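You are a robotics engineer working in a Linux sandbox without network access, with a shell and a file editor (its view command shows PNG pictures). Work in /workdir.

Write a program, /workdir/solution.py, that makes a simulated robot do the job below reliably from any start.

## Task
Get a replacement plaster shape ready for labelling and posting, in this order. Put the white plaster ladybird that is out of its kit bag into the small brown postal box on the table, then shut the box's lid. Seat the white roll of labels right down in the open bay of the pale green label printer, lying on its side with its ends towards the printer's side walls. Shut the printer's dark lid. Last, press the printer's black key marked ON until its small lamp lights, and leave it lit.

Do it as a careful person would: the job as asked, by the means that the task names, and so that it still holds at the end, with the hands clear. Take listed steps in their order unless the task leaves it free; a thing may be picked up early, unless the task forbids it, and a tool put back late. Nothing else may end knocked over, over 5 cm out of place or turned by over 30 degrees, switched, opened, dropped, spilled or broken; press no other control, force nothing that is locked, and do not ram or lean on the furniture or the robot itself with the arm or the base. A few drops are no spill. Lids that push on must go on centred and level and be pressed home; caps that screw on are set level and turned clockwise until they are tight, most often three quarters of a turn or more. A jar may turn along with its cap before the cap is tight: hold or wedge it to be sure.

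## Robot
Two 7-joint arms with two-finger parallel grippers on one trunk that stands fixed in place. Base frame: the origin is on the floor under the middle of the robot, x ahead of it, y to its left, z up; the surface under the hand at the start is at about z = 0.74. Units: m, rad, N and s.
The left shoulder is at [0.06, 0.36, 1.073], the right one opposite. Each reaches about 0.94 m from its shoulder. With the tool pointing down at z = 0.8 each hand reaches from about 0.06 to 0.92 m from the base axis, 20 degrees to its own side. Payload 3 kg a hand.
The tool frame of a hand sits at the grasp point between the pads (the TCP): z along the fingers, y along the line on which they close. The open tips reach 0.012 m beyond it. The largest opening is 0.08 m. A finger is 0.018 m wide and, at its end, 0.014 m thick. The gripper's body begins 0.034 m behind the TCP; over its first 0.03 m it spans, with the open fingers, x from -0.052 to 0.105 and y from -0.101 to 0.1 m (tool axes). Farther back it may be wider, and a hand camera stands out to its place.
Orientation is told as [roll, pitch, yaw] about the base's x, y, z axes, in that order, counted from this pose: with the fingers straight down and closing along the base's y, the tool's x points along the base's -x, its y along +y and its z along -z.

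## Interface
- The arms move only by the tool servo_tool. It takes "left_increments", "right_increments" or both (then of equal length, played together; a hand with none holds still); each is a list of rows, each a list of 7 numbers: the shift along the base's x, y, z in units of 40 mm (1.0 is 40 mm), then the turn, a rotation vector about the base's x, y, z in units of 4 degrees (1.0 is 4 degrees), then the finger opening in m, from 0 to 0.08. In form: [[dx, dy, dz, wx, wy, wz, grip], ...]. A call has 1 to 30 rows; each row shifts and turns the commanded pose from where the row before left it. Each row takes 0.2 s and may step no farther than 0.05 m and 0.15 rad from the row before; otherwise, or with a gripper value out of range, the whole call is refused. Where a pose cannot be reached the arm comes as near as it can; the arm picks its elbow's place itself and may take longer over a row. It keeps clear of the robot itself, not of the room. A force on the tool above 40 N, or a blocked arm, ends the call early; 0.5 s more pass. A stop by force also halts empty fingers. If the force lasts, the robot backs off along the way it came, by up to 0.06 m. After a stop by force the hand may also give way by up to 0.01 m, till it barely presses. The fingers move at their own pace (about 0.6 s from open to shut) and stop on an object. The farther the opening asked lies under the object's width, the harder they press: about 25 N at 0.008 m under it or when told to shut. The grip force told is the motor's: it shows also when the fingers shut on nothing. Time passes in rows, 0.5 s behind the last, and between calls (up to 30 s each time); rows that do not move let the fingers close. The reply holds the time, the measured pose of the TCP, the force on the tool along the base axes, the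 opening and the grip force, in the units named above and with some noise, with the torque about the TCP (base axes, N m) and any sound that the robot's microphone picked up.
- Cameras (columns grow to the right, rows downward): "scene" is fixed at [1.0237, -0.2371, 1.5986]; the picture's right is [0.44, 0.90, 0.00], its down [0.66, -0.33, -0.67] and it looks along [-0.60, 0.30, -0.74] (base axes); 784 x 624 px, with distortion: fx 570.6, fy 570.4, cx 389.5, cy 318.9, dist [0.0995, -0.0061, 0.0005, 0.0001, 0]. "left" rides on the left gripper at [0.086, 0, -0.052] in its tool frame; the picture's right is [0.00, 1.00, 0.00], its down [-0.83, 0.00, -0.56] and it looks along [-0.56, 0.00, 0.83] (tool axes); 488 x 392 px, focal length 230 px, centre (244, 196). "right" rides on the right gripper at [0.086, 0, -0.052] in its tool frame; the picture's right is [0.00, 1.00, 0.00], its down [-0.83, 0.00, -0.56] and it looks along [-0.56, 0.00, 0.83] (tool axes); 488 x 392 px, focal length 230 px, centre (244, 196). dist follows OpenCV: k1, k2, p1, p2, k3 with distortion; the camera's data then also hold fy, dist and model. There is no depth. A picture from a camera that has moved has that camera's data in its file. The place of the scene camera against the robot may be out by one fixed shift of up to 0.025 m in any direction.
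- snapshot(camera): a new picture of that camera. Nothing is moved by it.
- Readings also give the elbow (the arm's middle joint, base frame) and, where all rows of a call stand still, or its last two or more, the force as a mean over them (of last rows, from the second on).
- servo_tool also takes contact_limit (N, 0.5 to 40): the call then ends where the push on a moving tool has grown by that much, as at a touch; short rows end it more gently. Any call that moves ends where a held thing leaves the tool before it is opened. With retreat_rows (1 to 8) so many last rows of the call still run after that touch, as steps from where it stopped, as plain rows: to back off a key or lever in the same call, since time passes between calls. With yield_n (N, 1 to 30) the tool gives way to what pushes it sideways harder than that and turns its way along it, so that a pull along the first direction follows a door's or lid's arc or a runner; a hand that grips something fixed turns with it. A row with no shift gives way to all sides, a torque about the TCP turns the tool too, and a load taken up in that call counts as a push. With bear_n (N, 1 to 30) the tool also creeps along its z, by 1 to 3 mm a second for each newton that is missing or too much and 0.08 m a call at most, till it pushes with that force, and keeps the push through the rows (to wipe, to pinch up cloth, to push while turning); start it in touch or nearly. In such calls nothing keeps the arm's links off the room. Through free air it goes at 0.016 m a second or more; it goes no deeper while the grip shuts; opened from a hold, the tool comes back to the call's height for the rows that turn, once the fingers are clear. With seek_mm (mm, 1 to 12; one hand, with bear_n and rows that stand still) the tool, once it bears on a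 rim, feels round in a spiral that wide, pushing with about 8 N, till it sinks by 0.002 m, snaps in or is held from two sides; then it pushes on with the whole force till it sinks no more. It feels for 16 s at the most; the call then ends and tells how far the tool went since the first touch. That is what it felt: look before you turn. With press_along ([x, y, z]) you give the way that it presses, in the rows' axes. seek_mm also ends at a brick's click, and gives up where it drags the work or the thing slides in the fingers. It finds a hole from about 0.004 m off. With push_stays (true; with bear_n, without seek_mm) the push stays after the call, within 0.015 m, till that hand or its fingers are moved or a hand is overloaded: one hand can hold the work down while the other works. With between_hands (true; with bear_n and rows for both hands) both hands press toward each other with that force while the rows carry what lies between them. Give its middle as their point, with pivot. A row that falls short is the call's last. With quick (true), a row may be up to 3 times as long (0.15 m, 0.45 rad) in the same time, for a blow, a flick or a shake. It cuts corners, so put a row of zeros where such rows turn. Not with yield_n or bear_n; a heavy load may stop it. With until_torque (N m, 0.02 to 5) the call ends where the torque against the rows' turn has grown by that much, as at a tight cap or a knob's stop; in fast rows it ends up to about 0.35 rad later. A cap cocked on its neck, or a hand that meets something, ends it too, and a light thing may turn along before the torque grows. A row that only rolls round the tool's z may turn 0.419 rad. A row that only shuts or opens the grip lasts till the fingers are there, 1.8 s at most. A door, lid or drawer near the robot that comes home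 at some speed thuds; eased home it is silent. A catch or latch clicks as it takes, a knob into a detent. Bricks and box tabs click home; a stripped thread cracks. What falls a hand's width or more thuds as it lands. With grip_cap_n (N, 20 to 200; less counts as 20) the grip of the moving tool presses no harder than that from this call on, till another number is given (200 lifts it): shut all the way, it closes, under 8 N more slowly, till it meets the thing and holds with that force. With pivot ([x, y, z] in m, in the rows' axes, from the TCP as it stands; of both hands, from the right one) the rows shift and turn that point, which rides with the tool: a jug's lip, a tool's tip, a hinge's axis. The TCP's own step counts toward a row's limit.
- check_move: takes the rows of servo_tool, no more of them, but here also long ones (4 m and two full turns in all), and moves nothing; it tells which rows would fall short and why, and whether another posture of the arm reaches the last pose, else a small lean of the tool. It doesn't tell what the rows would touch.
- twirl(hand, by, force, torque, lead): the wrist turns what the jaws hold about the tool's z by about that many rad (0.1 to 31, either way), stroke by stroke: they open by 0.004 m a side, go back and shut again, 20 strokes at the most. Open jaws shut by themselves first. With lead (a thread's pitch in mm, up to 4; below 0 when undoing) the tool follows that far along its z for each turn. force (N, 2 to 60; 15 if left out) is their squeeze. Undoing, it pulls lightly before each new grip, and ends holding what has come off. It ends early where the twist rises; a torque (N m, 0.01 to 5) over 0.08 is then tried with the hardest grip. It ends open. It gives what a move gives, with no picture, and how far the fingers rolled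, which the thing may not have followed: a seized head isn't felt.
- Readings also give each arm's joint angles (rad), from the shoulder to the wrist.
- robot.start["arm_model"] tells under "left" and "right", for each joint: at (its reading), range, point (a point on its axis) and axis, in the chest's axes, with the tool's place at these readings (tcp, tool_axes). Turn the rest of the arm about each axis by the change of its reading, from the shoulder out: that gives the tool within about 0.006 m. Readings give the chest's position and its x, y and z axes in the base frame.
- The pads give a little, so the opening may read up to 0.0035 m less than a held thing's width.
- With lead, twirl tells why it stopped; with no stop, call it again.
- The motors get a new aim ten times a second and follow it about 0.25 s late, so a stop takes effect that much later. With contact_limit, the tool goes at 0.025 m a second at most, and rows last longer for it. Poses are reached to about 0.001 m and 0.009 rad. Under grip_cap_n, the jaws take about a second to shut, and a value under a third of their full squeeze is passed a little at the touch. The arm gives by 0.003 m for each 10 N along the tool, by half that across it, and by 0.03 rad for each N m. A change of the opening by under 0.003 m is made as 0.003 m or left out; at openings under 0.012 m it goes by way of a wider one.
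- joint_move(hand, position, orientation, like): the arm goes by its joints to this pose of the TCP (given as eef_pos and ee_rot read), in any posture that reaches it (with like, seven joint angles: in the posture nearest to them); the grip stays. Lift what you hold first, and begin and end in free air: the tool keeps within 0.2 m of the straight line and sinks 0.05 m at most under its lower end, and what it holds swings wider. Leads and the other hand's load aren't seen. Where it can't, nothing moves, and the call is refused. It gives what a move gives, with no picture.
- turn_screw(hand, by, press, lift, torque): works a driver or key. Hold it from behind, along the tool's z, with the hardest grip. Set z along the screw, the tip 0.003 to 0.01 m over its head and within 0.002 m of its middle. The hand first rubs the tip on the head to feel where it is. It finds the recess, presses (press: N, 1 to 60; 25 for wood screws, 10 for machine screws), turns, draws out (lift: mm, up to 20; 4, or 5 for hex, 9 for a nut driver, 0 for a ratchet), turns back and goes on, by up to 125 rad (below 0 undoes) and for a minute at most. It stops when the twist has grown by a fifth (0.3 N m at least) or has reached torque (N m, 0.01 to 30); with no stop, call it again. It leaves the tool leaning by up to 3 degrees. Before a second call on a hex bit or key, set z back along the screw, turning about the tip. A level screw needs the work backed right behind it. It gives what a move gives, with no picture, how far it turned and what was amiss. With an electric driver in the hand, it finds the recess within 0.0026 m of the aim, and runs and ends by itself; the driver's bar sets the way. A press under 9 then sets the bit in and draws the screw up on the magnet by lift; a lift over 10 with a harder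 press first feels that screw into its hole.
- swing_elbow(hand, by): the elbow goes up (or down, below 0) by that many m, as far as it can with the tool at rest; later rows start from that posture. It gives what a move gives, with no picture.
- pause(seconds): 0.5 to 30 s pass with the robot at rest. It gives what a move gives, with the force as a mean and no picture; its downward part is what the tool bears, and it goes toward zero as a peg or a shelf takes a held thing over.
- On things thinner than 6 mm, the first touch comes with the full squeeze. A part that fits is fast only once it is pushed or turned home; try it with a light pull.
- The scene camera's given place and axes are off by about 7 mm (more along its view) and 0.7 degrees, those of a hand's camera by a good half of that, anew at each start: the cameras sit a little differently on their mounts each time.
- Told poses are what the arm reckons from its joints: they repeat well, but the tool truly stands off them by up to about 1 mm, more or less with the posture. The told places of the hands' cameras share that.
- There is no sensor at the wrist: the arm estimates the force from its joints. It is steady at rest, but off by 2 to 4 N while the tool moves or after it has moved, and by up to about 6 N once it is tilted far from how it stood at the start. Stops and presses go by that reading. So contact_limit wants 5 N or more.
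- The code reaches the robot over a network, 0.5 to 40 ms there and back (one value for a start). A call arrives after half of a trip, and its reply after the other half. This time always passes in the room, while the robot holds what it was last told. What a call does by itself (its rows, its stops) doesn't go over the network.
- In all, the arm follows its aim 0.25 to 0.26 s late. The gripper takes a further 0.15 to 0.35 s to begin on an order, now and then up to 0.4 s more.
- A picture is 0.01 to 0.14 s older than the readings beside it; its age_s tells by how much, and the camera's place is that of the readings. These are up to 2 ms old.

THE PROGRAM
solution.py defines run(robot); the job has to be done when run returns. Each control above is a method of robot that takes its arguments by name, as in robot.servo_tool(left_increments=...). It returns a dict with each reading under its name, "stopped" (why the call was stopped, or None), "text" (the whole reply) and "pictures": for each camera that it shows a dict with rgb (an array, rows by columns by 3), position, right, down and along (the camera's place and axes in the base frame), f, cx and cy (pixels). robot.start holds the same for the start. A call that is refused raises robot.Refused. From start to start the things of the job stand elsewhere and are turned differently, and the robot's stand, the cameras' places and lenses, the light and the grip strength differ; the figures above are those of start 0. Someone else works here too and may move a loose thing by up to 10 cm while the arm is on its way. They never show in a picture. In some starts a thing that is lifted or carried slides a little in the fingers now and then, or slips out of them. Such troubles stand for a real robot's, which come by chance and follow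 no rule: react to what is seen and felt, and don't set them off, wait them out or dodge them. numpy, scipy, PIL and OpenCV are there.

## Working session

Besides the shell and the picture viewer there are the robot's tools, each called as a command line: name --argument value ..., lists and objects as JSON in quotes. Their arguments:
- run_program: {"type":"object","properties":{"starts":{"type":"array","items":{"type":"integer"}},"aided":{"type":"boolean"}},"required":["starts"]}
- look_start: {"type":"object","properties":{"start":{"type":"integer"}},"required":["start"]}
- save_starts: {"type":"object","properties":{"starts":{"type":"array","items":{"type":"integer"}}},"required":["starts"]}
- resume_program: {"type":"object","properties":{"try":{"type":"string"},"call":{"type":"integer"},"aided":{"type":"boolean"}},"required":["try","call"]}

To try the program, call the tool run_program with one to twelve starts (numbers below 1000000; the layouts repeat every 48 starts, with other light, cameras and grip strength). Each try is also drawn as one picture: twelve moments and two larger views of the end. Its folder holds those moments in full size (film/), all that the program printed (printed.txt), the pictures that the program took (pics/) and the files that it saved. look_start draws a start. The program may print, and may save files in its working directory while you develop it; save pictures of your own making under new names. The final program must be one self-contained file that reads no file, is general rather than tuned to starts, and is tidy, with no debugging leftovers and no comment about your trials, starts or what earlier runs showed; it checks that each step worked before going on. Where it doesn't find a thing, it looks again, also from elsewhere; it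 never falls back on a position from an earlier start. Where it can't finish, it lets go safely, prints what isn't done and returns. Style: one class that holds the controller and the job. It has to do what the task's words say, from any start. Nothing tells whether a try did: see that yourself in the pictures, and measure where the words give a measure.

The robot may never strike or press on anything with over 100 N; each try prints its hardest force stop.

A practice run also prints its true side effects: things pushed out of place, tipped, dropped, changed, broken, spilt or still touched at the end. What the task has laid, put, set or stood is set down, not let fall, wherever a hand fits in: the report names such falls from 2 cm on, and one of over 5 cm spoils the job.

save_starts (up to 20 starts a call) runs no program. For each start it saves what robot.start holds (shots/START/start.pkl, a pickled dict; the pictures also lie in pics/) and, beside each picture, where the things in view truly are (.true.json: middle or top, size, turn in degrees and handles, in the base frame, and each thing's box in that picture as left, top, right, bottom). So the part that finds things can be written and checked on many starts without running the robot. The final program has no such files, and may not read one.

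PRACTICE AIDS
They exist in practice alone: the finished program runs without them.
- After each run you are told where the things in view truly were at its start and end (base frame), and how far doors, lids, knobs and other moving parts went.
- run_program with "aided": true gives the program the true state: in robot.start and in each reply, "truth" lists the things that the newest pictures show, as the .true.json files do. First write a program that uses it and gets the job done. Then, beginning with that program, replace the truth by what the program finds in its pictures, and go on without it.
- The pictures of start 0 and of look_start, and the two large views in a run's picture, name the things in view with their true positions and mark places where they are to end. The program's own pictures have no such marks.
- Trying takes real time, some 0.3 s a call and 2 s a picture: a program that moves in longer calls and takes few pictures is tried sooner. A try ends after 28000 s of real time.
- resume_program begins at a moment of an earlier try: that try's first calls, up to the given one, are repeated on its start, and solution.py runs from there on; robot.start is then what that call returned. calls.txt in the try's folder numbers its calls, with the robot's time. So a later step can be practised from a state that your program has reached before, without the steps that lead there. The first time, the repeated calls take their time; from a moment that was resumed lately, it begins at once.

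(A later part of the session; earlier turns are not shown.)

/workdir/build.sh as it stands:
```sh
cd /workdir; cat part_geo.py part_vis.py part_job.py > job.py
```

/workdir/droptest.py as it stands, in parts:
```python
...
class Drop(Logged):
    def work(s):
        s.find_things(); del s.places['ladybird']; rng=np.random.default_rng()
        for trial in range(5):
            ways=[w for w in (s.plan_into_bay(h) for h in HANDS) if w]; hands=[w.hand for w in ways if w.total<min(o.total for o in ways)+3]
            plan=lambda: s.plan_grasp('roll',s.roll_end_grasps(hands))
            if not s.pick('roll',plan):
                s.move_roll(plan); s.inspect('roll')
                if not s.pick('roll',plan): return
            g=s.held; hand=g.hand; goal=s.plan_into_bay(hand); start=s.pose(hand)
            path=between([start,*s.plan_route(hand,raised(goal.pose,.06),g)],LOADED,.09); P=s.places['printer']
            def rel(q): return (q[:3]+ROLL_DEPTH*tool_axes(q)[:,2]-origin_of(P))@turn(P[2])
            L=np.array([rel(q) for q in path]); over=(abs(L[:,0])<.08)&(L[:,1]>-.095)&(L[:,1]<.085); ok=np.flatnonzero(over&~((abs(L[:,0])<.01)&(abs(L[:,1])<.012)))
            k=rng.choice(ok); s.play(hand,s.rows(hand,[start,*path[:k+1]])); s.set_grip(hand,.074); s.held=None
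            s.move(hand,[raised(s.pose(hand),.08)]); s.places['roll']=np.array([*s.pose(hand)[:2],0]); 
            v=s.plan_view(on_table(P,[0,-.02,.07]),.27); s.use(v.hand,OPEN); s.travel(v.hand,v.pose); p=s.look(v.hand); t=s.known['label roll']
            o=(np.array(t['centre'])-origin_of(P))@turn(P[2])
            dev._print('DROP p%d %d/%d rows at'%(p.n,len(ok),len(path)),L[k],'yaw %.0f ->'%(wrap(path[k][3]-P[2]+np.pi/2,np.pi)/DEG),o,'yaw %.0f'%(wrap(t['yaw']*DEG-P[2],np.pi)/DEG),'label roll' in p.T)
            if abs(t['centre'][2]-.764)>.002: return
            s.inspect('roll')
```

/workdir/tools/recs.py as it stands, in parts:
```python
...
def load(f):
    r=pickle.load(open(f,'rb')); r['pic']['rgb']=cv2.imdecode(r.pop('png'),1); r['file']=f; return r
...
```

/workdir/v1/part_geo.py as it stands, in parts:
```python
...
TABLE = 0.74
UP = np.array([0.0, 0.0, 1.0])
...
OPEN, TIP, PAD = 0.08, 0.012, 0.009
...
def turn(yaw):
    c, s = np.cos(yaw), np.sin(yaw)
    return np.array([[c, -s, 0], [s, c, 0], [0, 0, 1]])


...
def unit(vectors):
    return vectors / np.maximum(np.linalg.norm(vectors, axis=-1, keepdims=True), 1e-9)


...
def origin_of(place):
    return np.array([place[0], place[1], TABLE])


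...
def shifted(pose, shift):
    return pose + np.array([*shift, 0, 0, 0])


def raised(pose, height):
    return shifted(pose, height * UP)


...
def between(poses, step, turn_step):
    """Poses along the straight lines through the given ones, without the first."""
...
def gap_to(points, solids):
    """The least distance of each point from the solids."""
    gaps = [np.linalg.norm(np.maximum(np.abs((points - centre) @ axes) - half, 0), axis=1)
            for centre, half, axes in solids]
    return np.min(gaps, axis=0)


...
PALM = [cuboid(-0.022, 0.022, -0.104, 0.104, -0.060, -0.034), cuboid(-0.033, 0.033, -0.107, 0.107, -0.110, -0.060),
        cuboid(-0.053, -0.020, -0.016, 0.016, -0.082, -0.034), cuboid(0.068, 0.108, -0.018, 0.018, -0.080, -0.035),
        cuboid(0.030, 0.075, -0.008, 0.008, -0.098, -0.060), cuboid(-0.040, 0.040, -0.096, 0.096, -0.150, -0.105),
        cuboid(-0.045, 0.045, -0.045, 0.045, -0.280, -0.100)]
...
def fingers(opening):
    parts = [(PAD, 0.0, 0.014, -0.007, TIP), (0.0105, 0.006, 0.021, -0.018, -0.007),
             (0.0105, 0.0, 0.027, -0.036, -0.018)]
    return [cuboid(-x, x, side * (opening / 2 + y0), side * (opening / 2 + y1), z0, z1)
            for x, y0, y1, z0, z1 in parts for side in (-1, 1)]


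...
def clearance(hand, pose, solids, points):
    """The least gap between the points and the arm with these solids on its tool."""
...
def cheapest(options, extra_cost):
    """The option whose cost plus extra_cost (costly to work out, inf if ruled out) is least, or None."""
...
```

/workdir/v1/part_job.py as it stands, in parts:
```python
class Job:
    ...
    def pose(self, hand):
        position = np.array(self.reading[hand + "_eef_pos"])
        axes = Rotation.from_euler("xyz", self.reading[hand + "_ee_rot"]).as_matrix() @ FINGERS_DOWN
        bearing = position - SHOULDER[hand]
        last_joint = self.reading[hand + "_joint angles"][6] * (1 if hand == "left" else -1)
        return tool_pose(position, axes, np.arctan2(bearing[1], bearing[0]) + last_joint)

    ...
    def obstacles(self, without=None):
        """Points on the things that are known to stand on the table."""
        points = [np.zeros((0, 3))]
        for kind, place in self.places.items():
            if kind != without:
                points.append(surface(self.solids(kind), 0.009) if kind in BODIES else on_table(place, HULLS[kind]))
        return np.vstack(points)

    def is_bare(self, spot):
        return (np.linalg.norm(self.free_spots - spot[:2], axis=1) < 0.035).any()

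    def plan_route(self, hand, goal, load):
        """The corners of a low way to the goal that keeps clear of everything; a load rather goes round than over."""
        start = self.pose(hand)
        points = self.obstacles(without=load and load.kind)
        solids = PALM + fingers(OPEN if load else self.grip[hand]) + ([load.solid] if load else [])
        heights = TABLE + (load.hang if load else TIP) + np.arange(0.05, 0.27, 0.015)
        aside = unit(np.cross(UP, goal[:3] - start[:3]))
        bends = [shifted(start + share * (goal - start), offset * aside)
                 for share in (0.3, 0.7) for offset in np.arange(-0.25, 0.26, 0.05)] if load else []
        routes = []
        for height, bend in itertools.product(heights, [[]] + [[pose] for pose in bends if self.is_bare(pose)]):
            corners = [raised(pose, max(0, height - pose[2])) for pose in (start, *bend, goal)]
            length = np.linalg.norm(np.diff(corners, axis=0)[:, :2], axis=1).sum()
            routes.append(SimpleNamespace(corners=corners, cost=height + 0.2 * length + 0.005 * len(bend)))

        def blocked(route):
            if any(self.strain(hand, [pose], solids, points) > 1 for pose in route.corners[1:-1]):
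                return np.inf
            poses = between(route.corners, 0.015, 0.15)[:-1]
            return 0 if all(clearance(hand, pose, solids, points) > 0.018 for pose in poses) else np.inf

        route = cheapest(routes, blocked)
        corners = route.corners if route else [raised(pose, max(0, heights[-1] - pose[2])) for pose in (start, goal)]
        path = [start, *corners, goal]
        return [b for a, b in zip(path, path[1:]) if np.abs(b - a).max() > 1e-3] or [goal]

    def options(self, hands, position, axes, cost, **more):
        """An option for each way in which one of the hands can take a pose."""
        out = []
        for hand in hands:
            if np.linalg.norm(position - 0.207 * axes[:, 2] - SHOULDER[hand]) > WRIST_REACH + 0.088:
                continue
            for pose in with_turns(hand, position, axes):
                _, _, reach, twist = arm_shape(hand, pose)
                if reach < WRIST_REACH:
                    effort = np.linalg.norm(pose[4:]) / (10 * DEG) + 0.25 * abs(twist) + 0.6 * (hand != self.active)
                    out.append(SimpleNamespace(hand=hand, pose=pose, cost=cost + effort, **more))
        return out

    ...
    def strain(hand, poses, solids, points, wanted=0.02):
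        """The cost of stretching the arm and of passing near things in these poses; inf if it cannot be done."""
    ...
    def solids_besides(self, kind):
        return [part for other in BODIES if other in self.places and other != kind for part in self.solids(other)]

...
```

View /workdir/v/m.png

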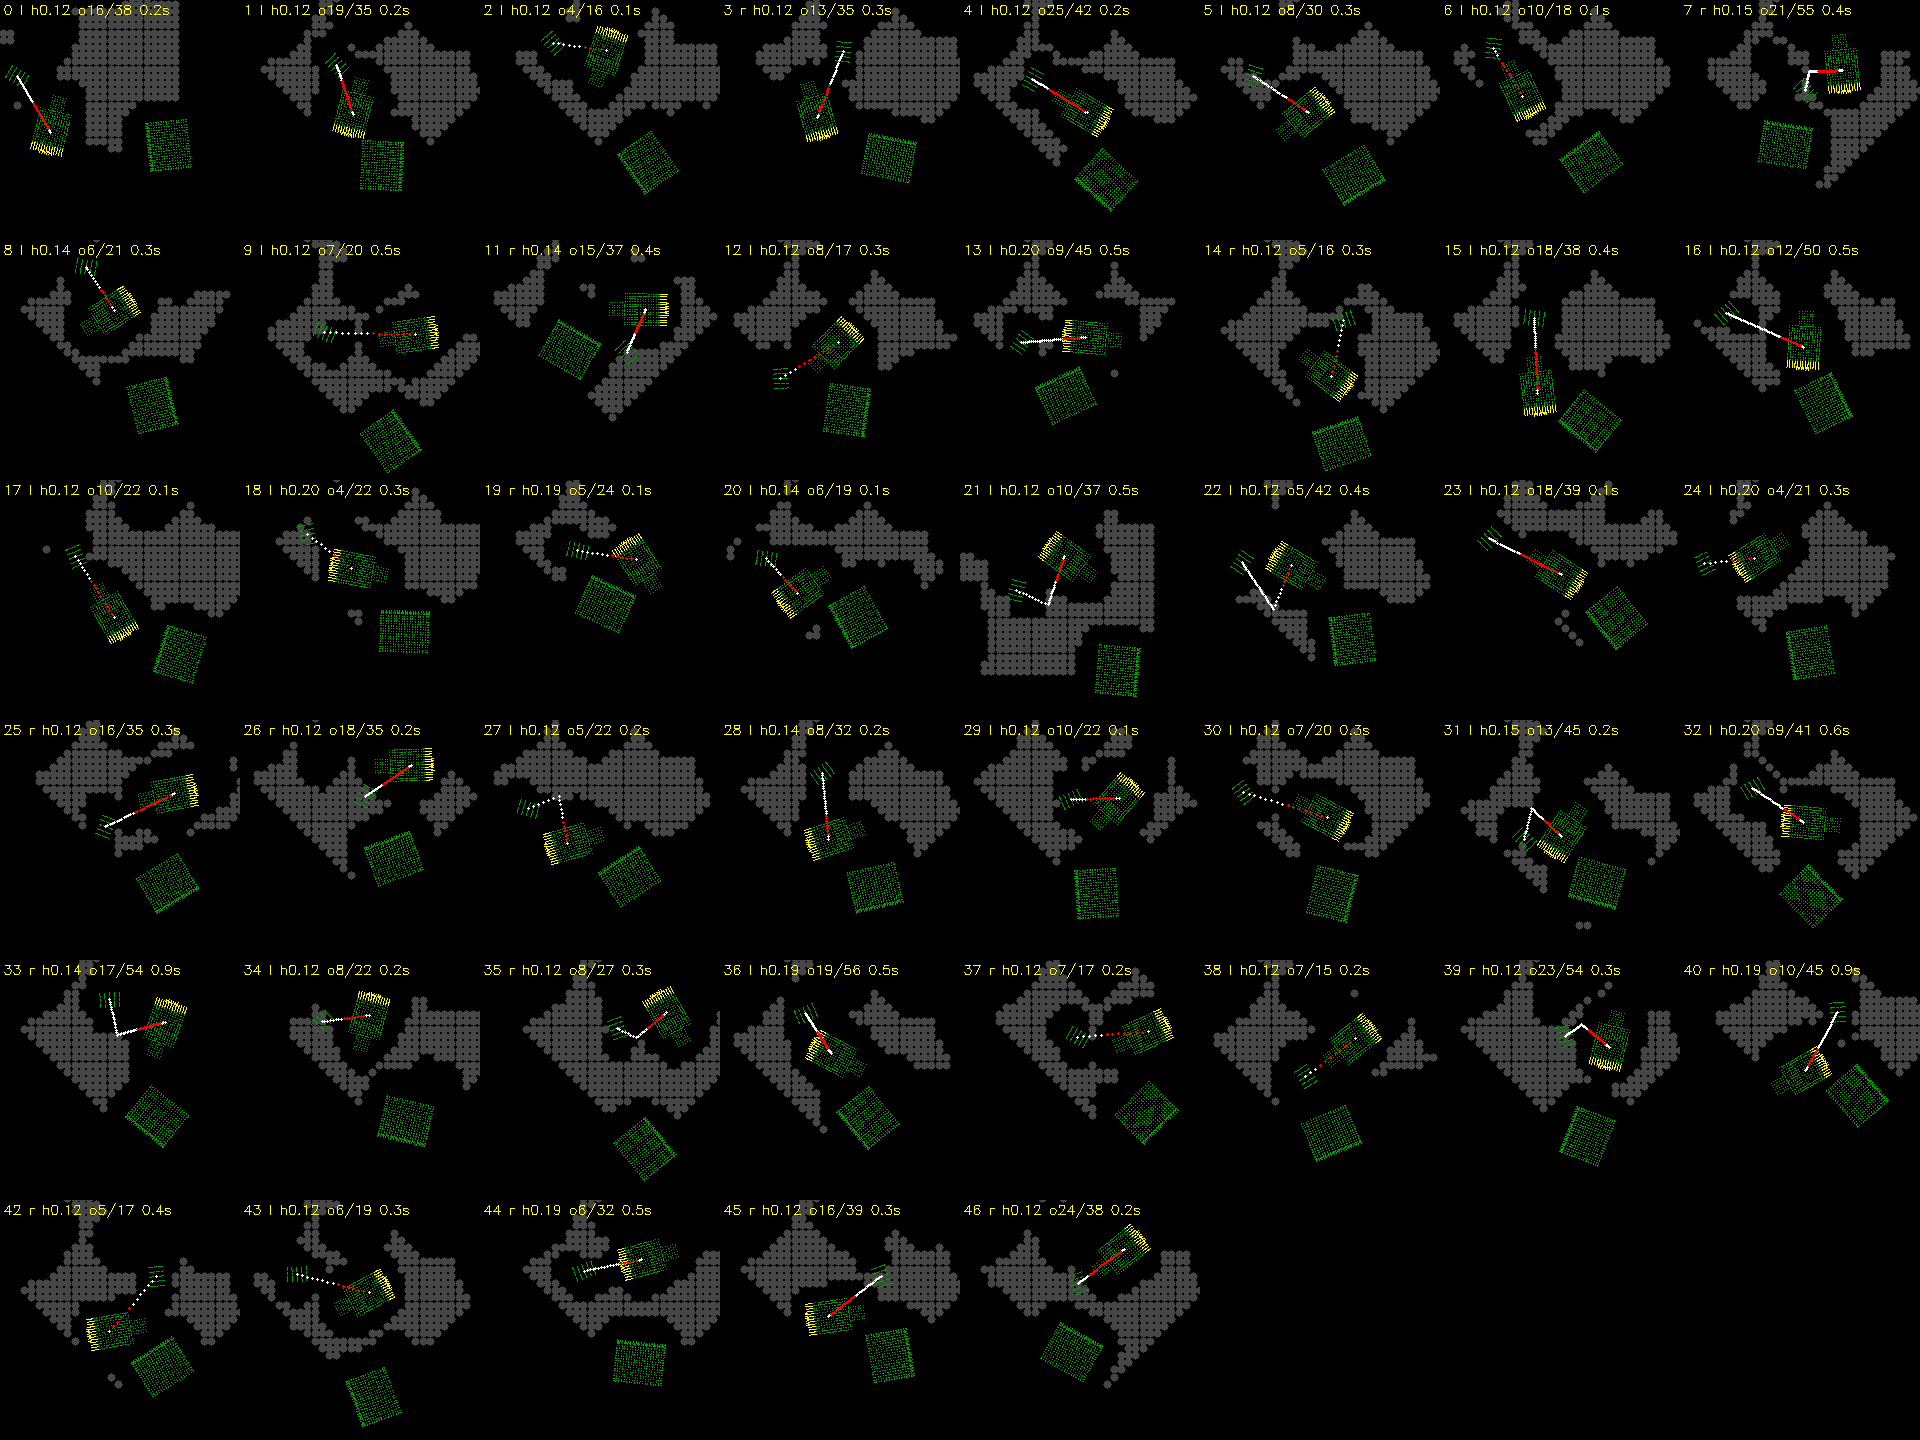

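```bash
cd /workdir; python3 - <<'E'
s=open('part_job.py').read()
a=s.index("    def plan_route(self"); b=s.index("    def options(self")
new='''    def detours(self, start, goal):
        """Ways for a load: straight or with a bend over bare table, and maybe with a last stretch sideways on."""
        sideways = 0.1 * turn(goal[3])[:, 1]
        for end in ([goal], [shifted(goal, sideways), goal], [shifted(goal, -sideways), goal]):
            aside = unit(np.cross(UP, end[0][:3] - start[:3]))
            yield [start, *end]
            for share, offset in itertools.product((0.3, 0.7), np.arange(-0.25, 0.26, 0.05)):
                bend = shifted(start + share * (end[0] - start), offset * aside)
                if self.is_bare(bend):
                    yield [start, bend, *end]

    def plan_route(self, hand, goal, load):
        """The corners of a low way to the goal that keeps clear of everything; a load rather goes round than over."""
        start = self.pose(hand)
        points = self.obstacles(without=load and load.kind)
        solids = PALM + fingers(OPEN if load else self.grip[hand]) + ([load.solid] if load else [])
        heights = TABLE + (load.hang if load else TIP) + np.arange(0.05, 0.27, 0.015)
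        routes = []
        for way in self.detours(start, goal) if load else [[start, goal]]:
            below = np.array([origin_of(pose) for pose in between(way, 0.01, 0.045)])
            over_things = np.sum(gap_to(below, self.solids_besides(None)) < 0.03) if load else 0
            cost = 0.2 * np.linalg.norm(np.diff(way, axis=0)[:, :2], axis=1).sum() + 0.005 * (len(way) + over_things)
            routes += [SimpleNamespace(corners=[raised(pose, max(0, height - pose[2])) for pose in way],
                                       cost=cost + height) for height in heights]

        def blocked(route):
            if any(self.strain(hand, [pose], solids, points) > 1 for pose in route.corners[1:-1]):
                return np.inf
            poses = between(route.corners, 0.015, 0.15)[:-1]
            return 0 if all(clearance(hand, pose, solids, points) > 0.018 for pose in poses) else np.inf

        route = cheapest(routes, blocked)
        corners = route.corners if route else [raised(pose, max(0, heights[-1] - pose[2])) for pose in (start, goal)]
        path = [start, *corners, goal]
        return [b for a, b in zip(path, path[1:]) if np.abs(b - a).max() > 1e-3] or [goal]

'''
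open('part_job.py','w').write(s[:a]+new+s[b:])
E
sh build.sh; export OMP_NUM_THREADS=1 OPENBLAS_NUM_THREADS=1; time python3 tools/routes.py roll
```

```text
45 [ 4.378 34.111  0.124  0.283] [10.    57.     0.195  1.383]
real	0m26.971s
user	0m51.275s
sys	0m0.107s
```

View /workdir/v/m.png

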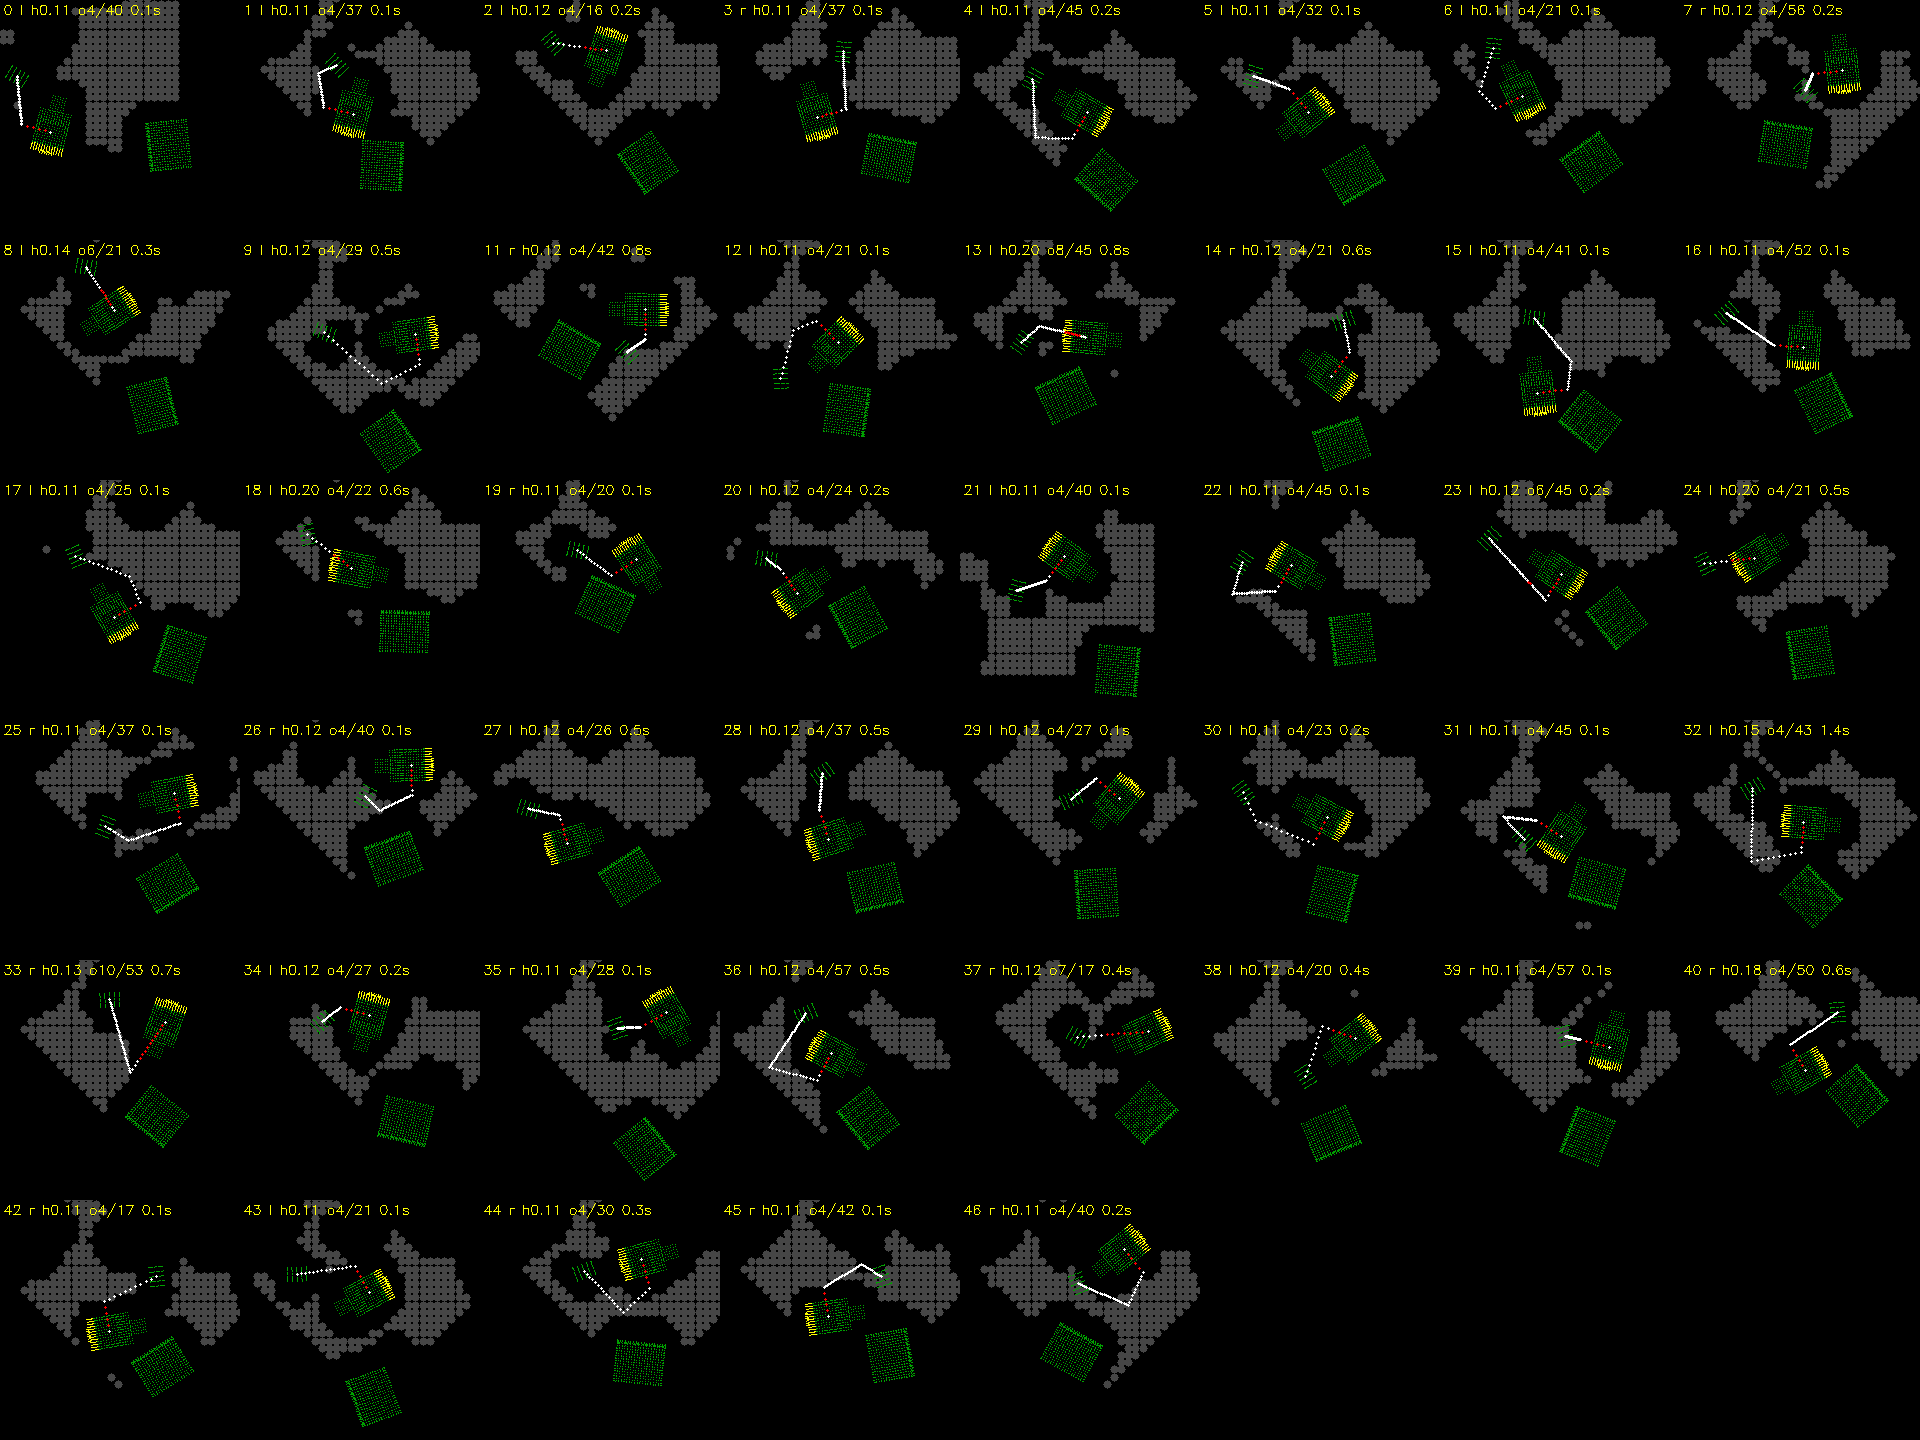

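```bash
cd /workdir; export OMP_NUM_THREADS=1 OPENBLAS_NUM_THREADS=1; time python3 tools/routes.py ladybird; python3 - <<'E'
import json,glob,collections
D=collections.defaultdict(list)
for f in glob.glob('shots/*/pics/*scene*.true.json'):
    j=json.load(open(f)); j=j.get('things',j) if isinstance(j,dict) else j
    for t in j: D[t['name']].append((t.get('size'),t.get('centre',t.get('top'))))
for k,v in D.items(): print(k,len(v),v[0])
E
```

```text
45 [ 0.556 37.6    0.115  0.346] [ 8.    61.     0.195  2.374]
plaster ladybird 48 ([0.033, 0.037, 0.013], [0.795, 0.202, 0.746])
postal box 85 ([0.148, 0.116], [0.473, -0.163, 0.743])
postal box lid 48 (None, [0.36, -0.142, 0.845])
label roll 48 ([0.064, 0.047, 0.047], [0.827, -0.011, 0.764])
label roll bay 38 ([0.086, 0.064], [0.605, 0.075, 0.752])
printer lid 48 (None, [0.554, 0.06, 0.848])
printer power key 48 (None, [0.666, 0.061, 0.81])
printer print key 45 (None, [0.649, 0.118, 0.81])
label printer 39 ([0.104, 0.163, 0.071], [0.644, 0.086, 0.775])
ink pad lid 15 (None, [0.797, -0.486, 0.755])
ink pad 12 ([0.11, 0.074, 0.014], [0.799, -0.488, 0.747])
rubber stamp 12 ([0.062, 0.032, 0.078], [0.891, -0.424, 0.779])
pink paint lid 11 (None, [0.794, 0.337, 0.756])
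plaster heart ring 12 ([0.053, 0.052, 0.012], [0.83, 0.32, 0.747])
red and pink paint strip 11 ([0.058, 0.021, 0.013], [0.809, 0.348, 0.748])
peach paint lid 8 (None, [0.872, 0.26, 0.756])
ring painting kit 8 ([0.091, 0.11, 0.018], [0.834, 0.326, 0.749])
blue paint lid 6 (None, [0.902, 0.225, 0.774])
large dotted plaster heart 2 ([0.045, 0.046, 0.012], [0.513, 0.409, 0.765])
crimson and blue paint strip 6 ([0.056, 0.021, 0.013], [0.481, 0.414, 0.766])
lips painting kit 2 ([0.092, 0.109, 0.018], [0.514, 0.422, 0.767])
self-seal flap 5 (None, [0.567, 0.425, 0.767])
plaster lips 1 ([0.031, 0.049, 0.012], [0.533, 0.444, 0.765])
plaster sweetheart plaque 3 ([0.05, 0.035, 0.012], [0.465, 0.407, 0.747])
plaster swirl heart 1 ([0.033, 0.033, 0.012], [0.567, 0.4, 0.747])
crimson paint lid 1 (None, [0.857, 0.319, 0.774])
ornate plaster heart 3 ([0.037, 0.037, 0.012], [0.899, 0.357, 0.747])
red and peach paint strip 5 ([0.056, 0.021, 0.013], [0.921, 0.306, 0.748])
sweetheart painting kit 1 ([0.09, 0.1, 0.018], [0.615, 0.469, 0.749])
red paint lid 1 (None, [0.823, 0.359, 0.756])
real	0m26.894s
user	0m51.864s
sys	0m0.212s
```

View /workdir/v/m.png

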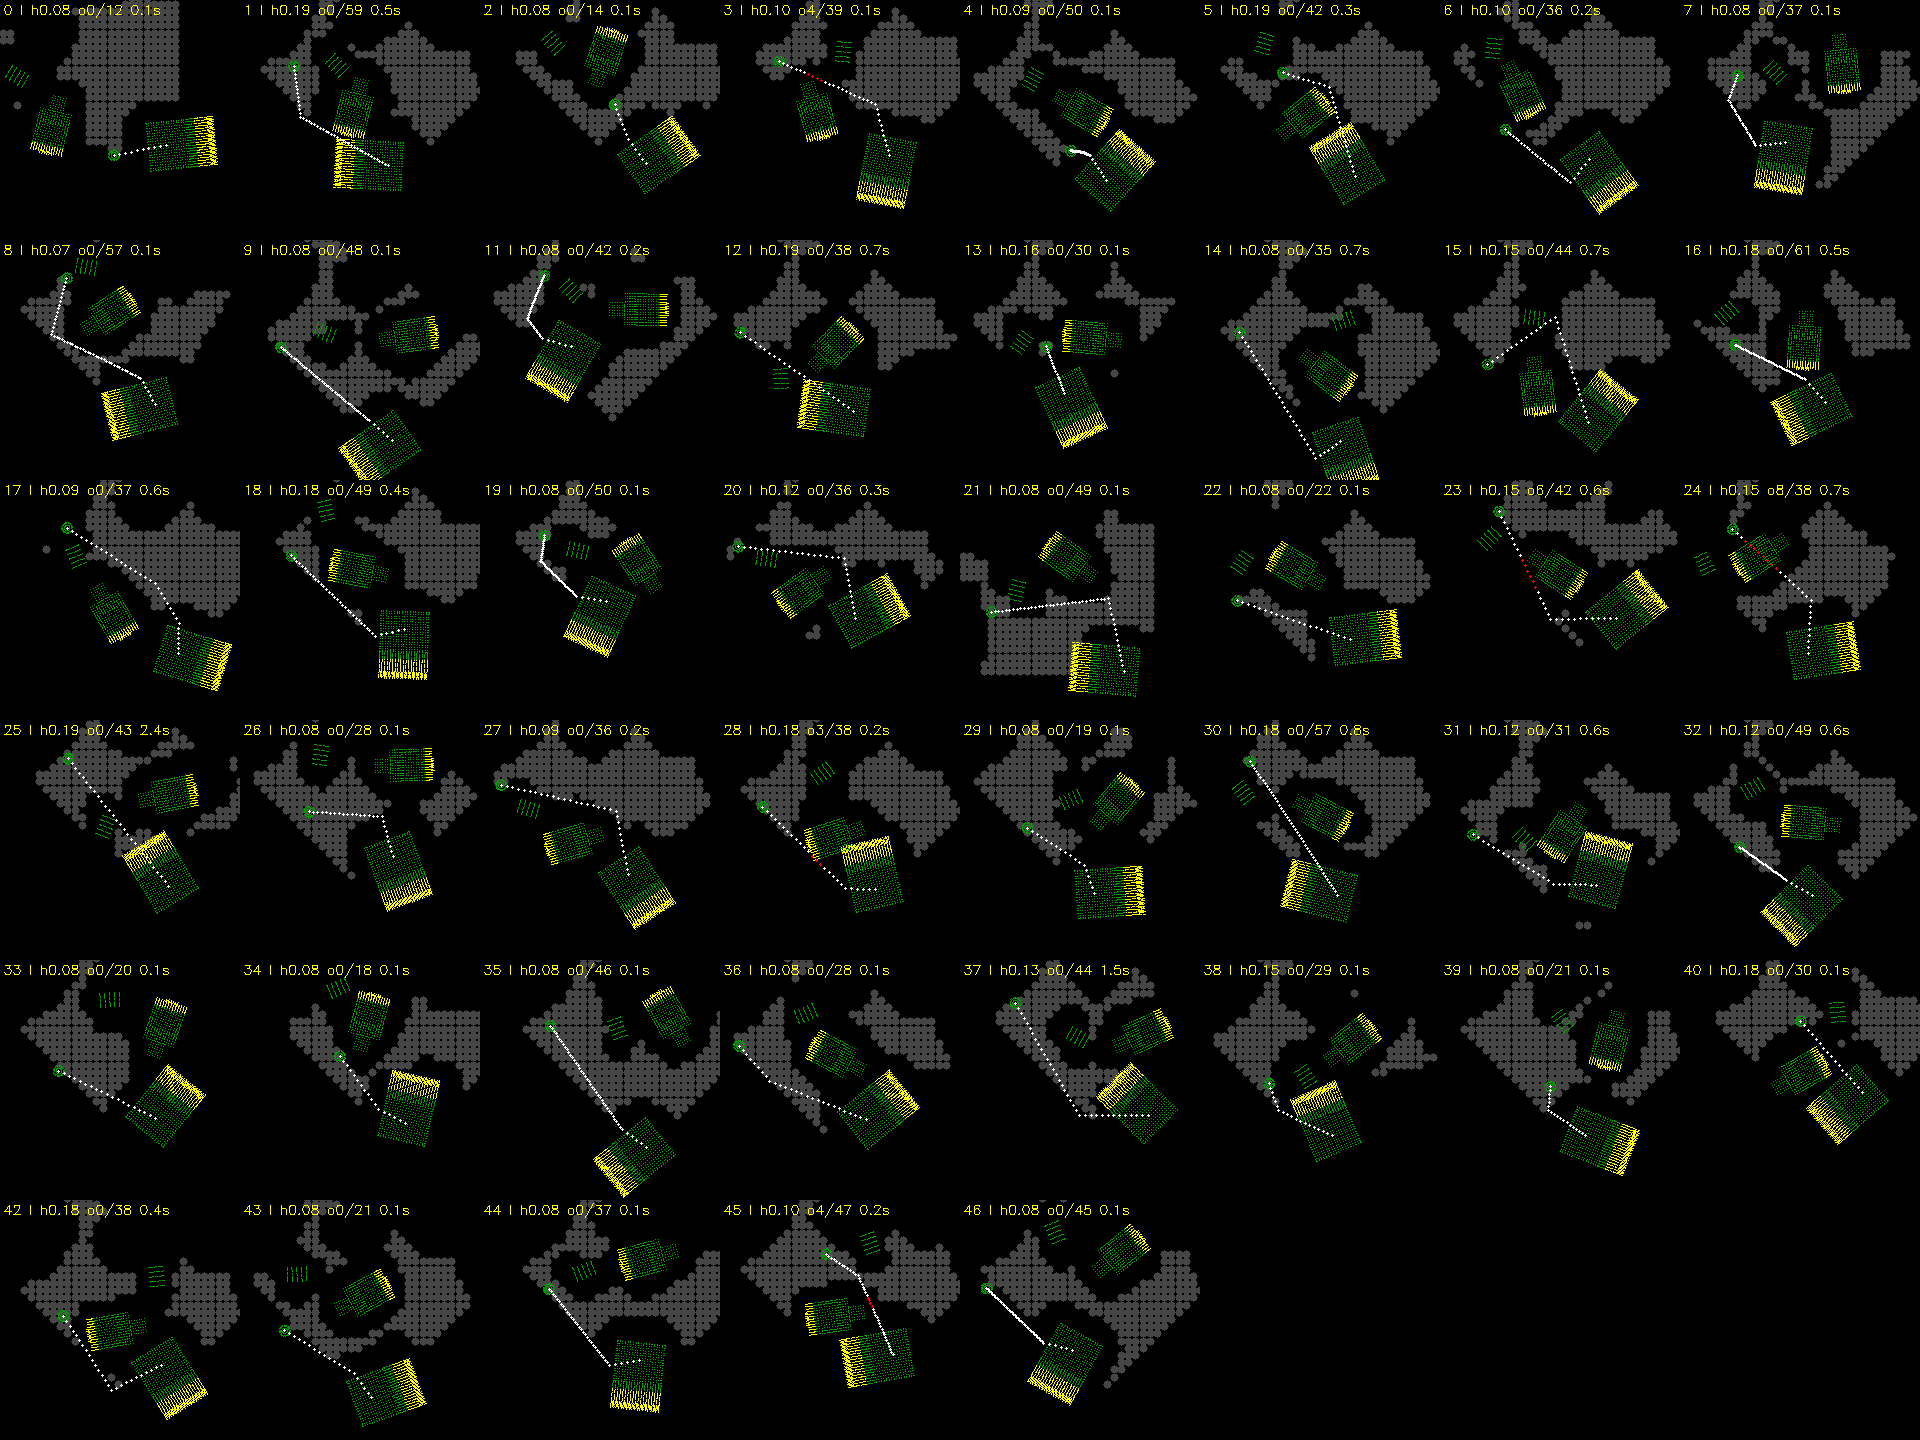

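```bash
cd /workdir; python3 - <<'E'
s=open('part_job.py').read()
a=s.index("    def detours(self"); b=s.index("        def blocked(route)")
new='''    def ways_for(self, load, start, goal):
        """Ways for a load, straight or bent over bare table, each with the cost of its stretch over other things.

        The roll may finish its turn beside the goal and come in endwise.
        """
        ends, things = [[goal]], self.solids("printer")
        if load.kind == "roll":
            ends += [[shifted(goal, side * turn(goal[3])[:, 1]), goal] for side in (0.1, -0.1)]
            things += self.solids("box")
        for end in ends:
            aside = unit(np.cross(UP, end[0][:3] - start[:3]))
            bends = [shifted(start + share * (end[0] - start), offset * aside)
                     for share in (0.3, 0.7) for offset in np.arange(-0.25, 0.26, 0.05)]
            for way in [[start, *end]] + [[start, bend, *end] for bend in bends if self.is_bare(bend)]:
                below = np.array([origin_of(pose) for pose in between(way, 0.01, 0.045)])
                yield way, 0.005 * np.sum(gap_to(below, things) < 0.03)

    def plan_route(self, hand, goal, load):
        """The corners of a low way to the goal that keeps clear of everything; a load rather goes round than over."""
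        start = self.pose(hand)
        points = self.obstacles(without=load and load.kind)
        solids = PALM + fingers(OPEN if load else self.grip[hand]) + ([load.solid] if load else [])
        heights = TABLE + (load.hang if load else TIP) + np.arange(0.05, 0.27, 0.015)
        routes = []
        for way, cost in self.ways_for(load, start, goal) if load else [([start, goal], 0)]:
            cost += 0.2 * np.linalg.norm(np.diff(way, axis=0)[:, :2], axis=1).sum() + 0.005 * len(way)
            routes += [SimpleNamespace(corners=[raised(pose, max(0, height - pose[2])) for pose in way],
                                       cost=cost + height) for height in heights]

'''
open('part_job.py','w').write(s[:a]+new+s[b:])
E
sh build.sh; export OMP_NUM_THREADS=1 OPENBLAS_NUM_THREADS=1; python3 tools/routes.py roll;  python3 tools/routes.py ladybird
```

```text
45 [ 4.378 34.111  0.124  0.256] [10.    57.     0.195  1.2  ]
45 [ 0.644 36.533  0.12   0.288] [ 9.    59.     0.195  1.56 ]
```

View /workdir/v/m.png

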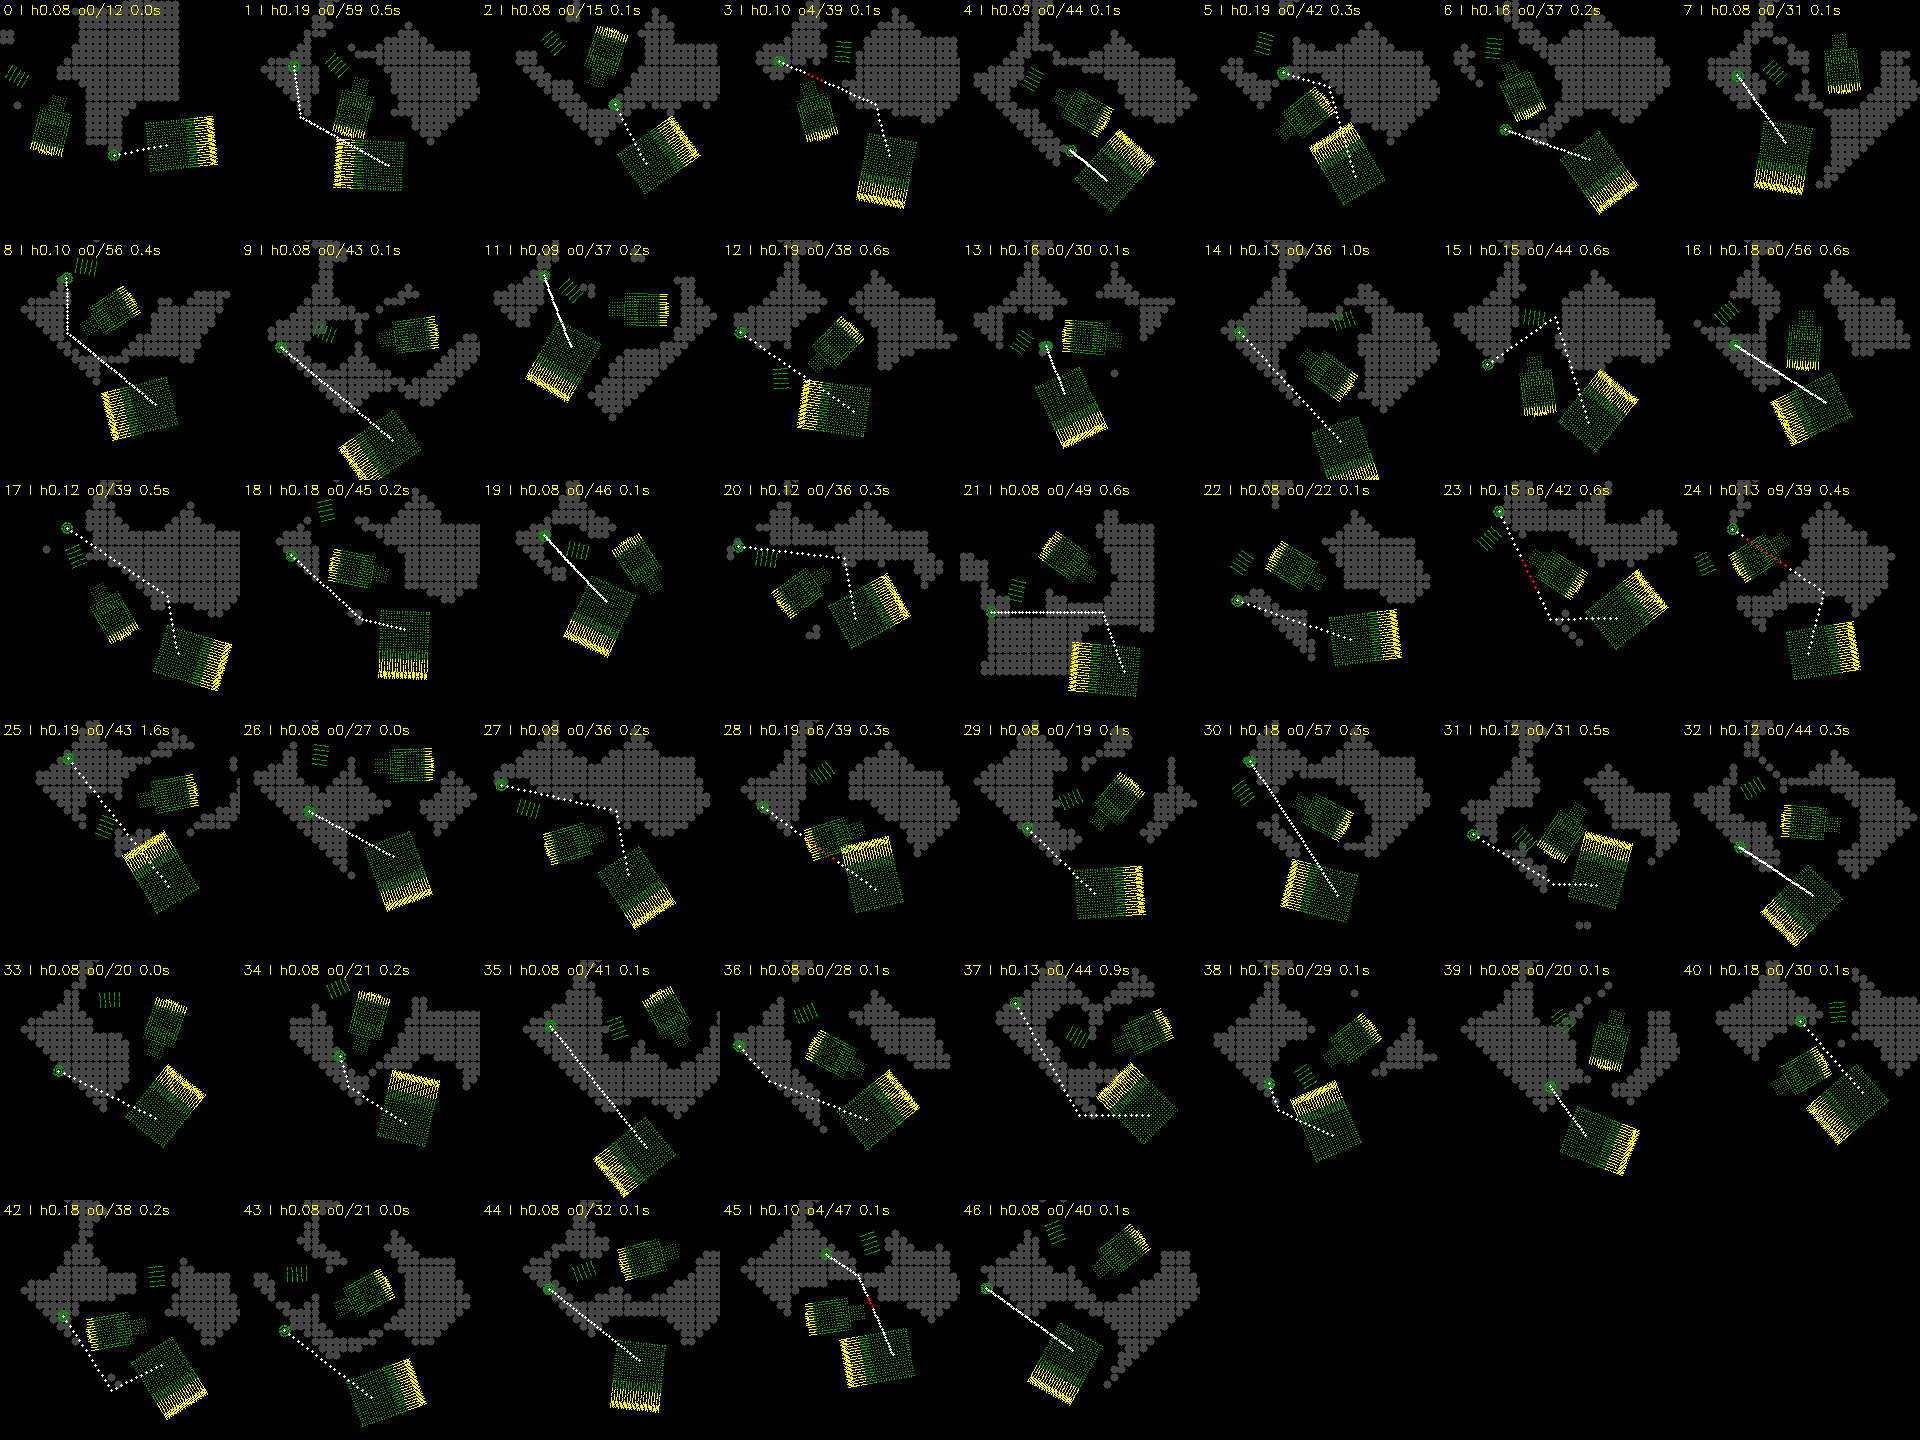

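```bash
cd /workdir; printf 'import sys; sys.path.insert(0,"/workdir")\nfrom droptest import *\ndef run(robot): Drop(robot).work()\n' > solution.py; cat /tmp/stub.py; sed -i 's/k=rng.choice(ok); s.play(hand,s.rows(hand,\[start,\*path\[:k+1\]\]))/k=rng.choice(ok); f=rng.random(); path[k]=path[k]*f+path[k-1]*(1-f); L[k]=rel(path[k]); s.play(hand,s.rows(hand,[start,*path[:k+1]]))/' droptest.py; grep -c "f=rng.random" droptest.py
```

```text
import sys; sys.path.insert(0,"/workdir")
from dev import *
def run(robot): Logged(robot).work()
1
```

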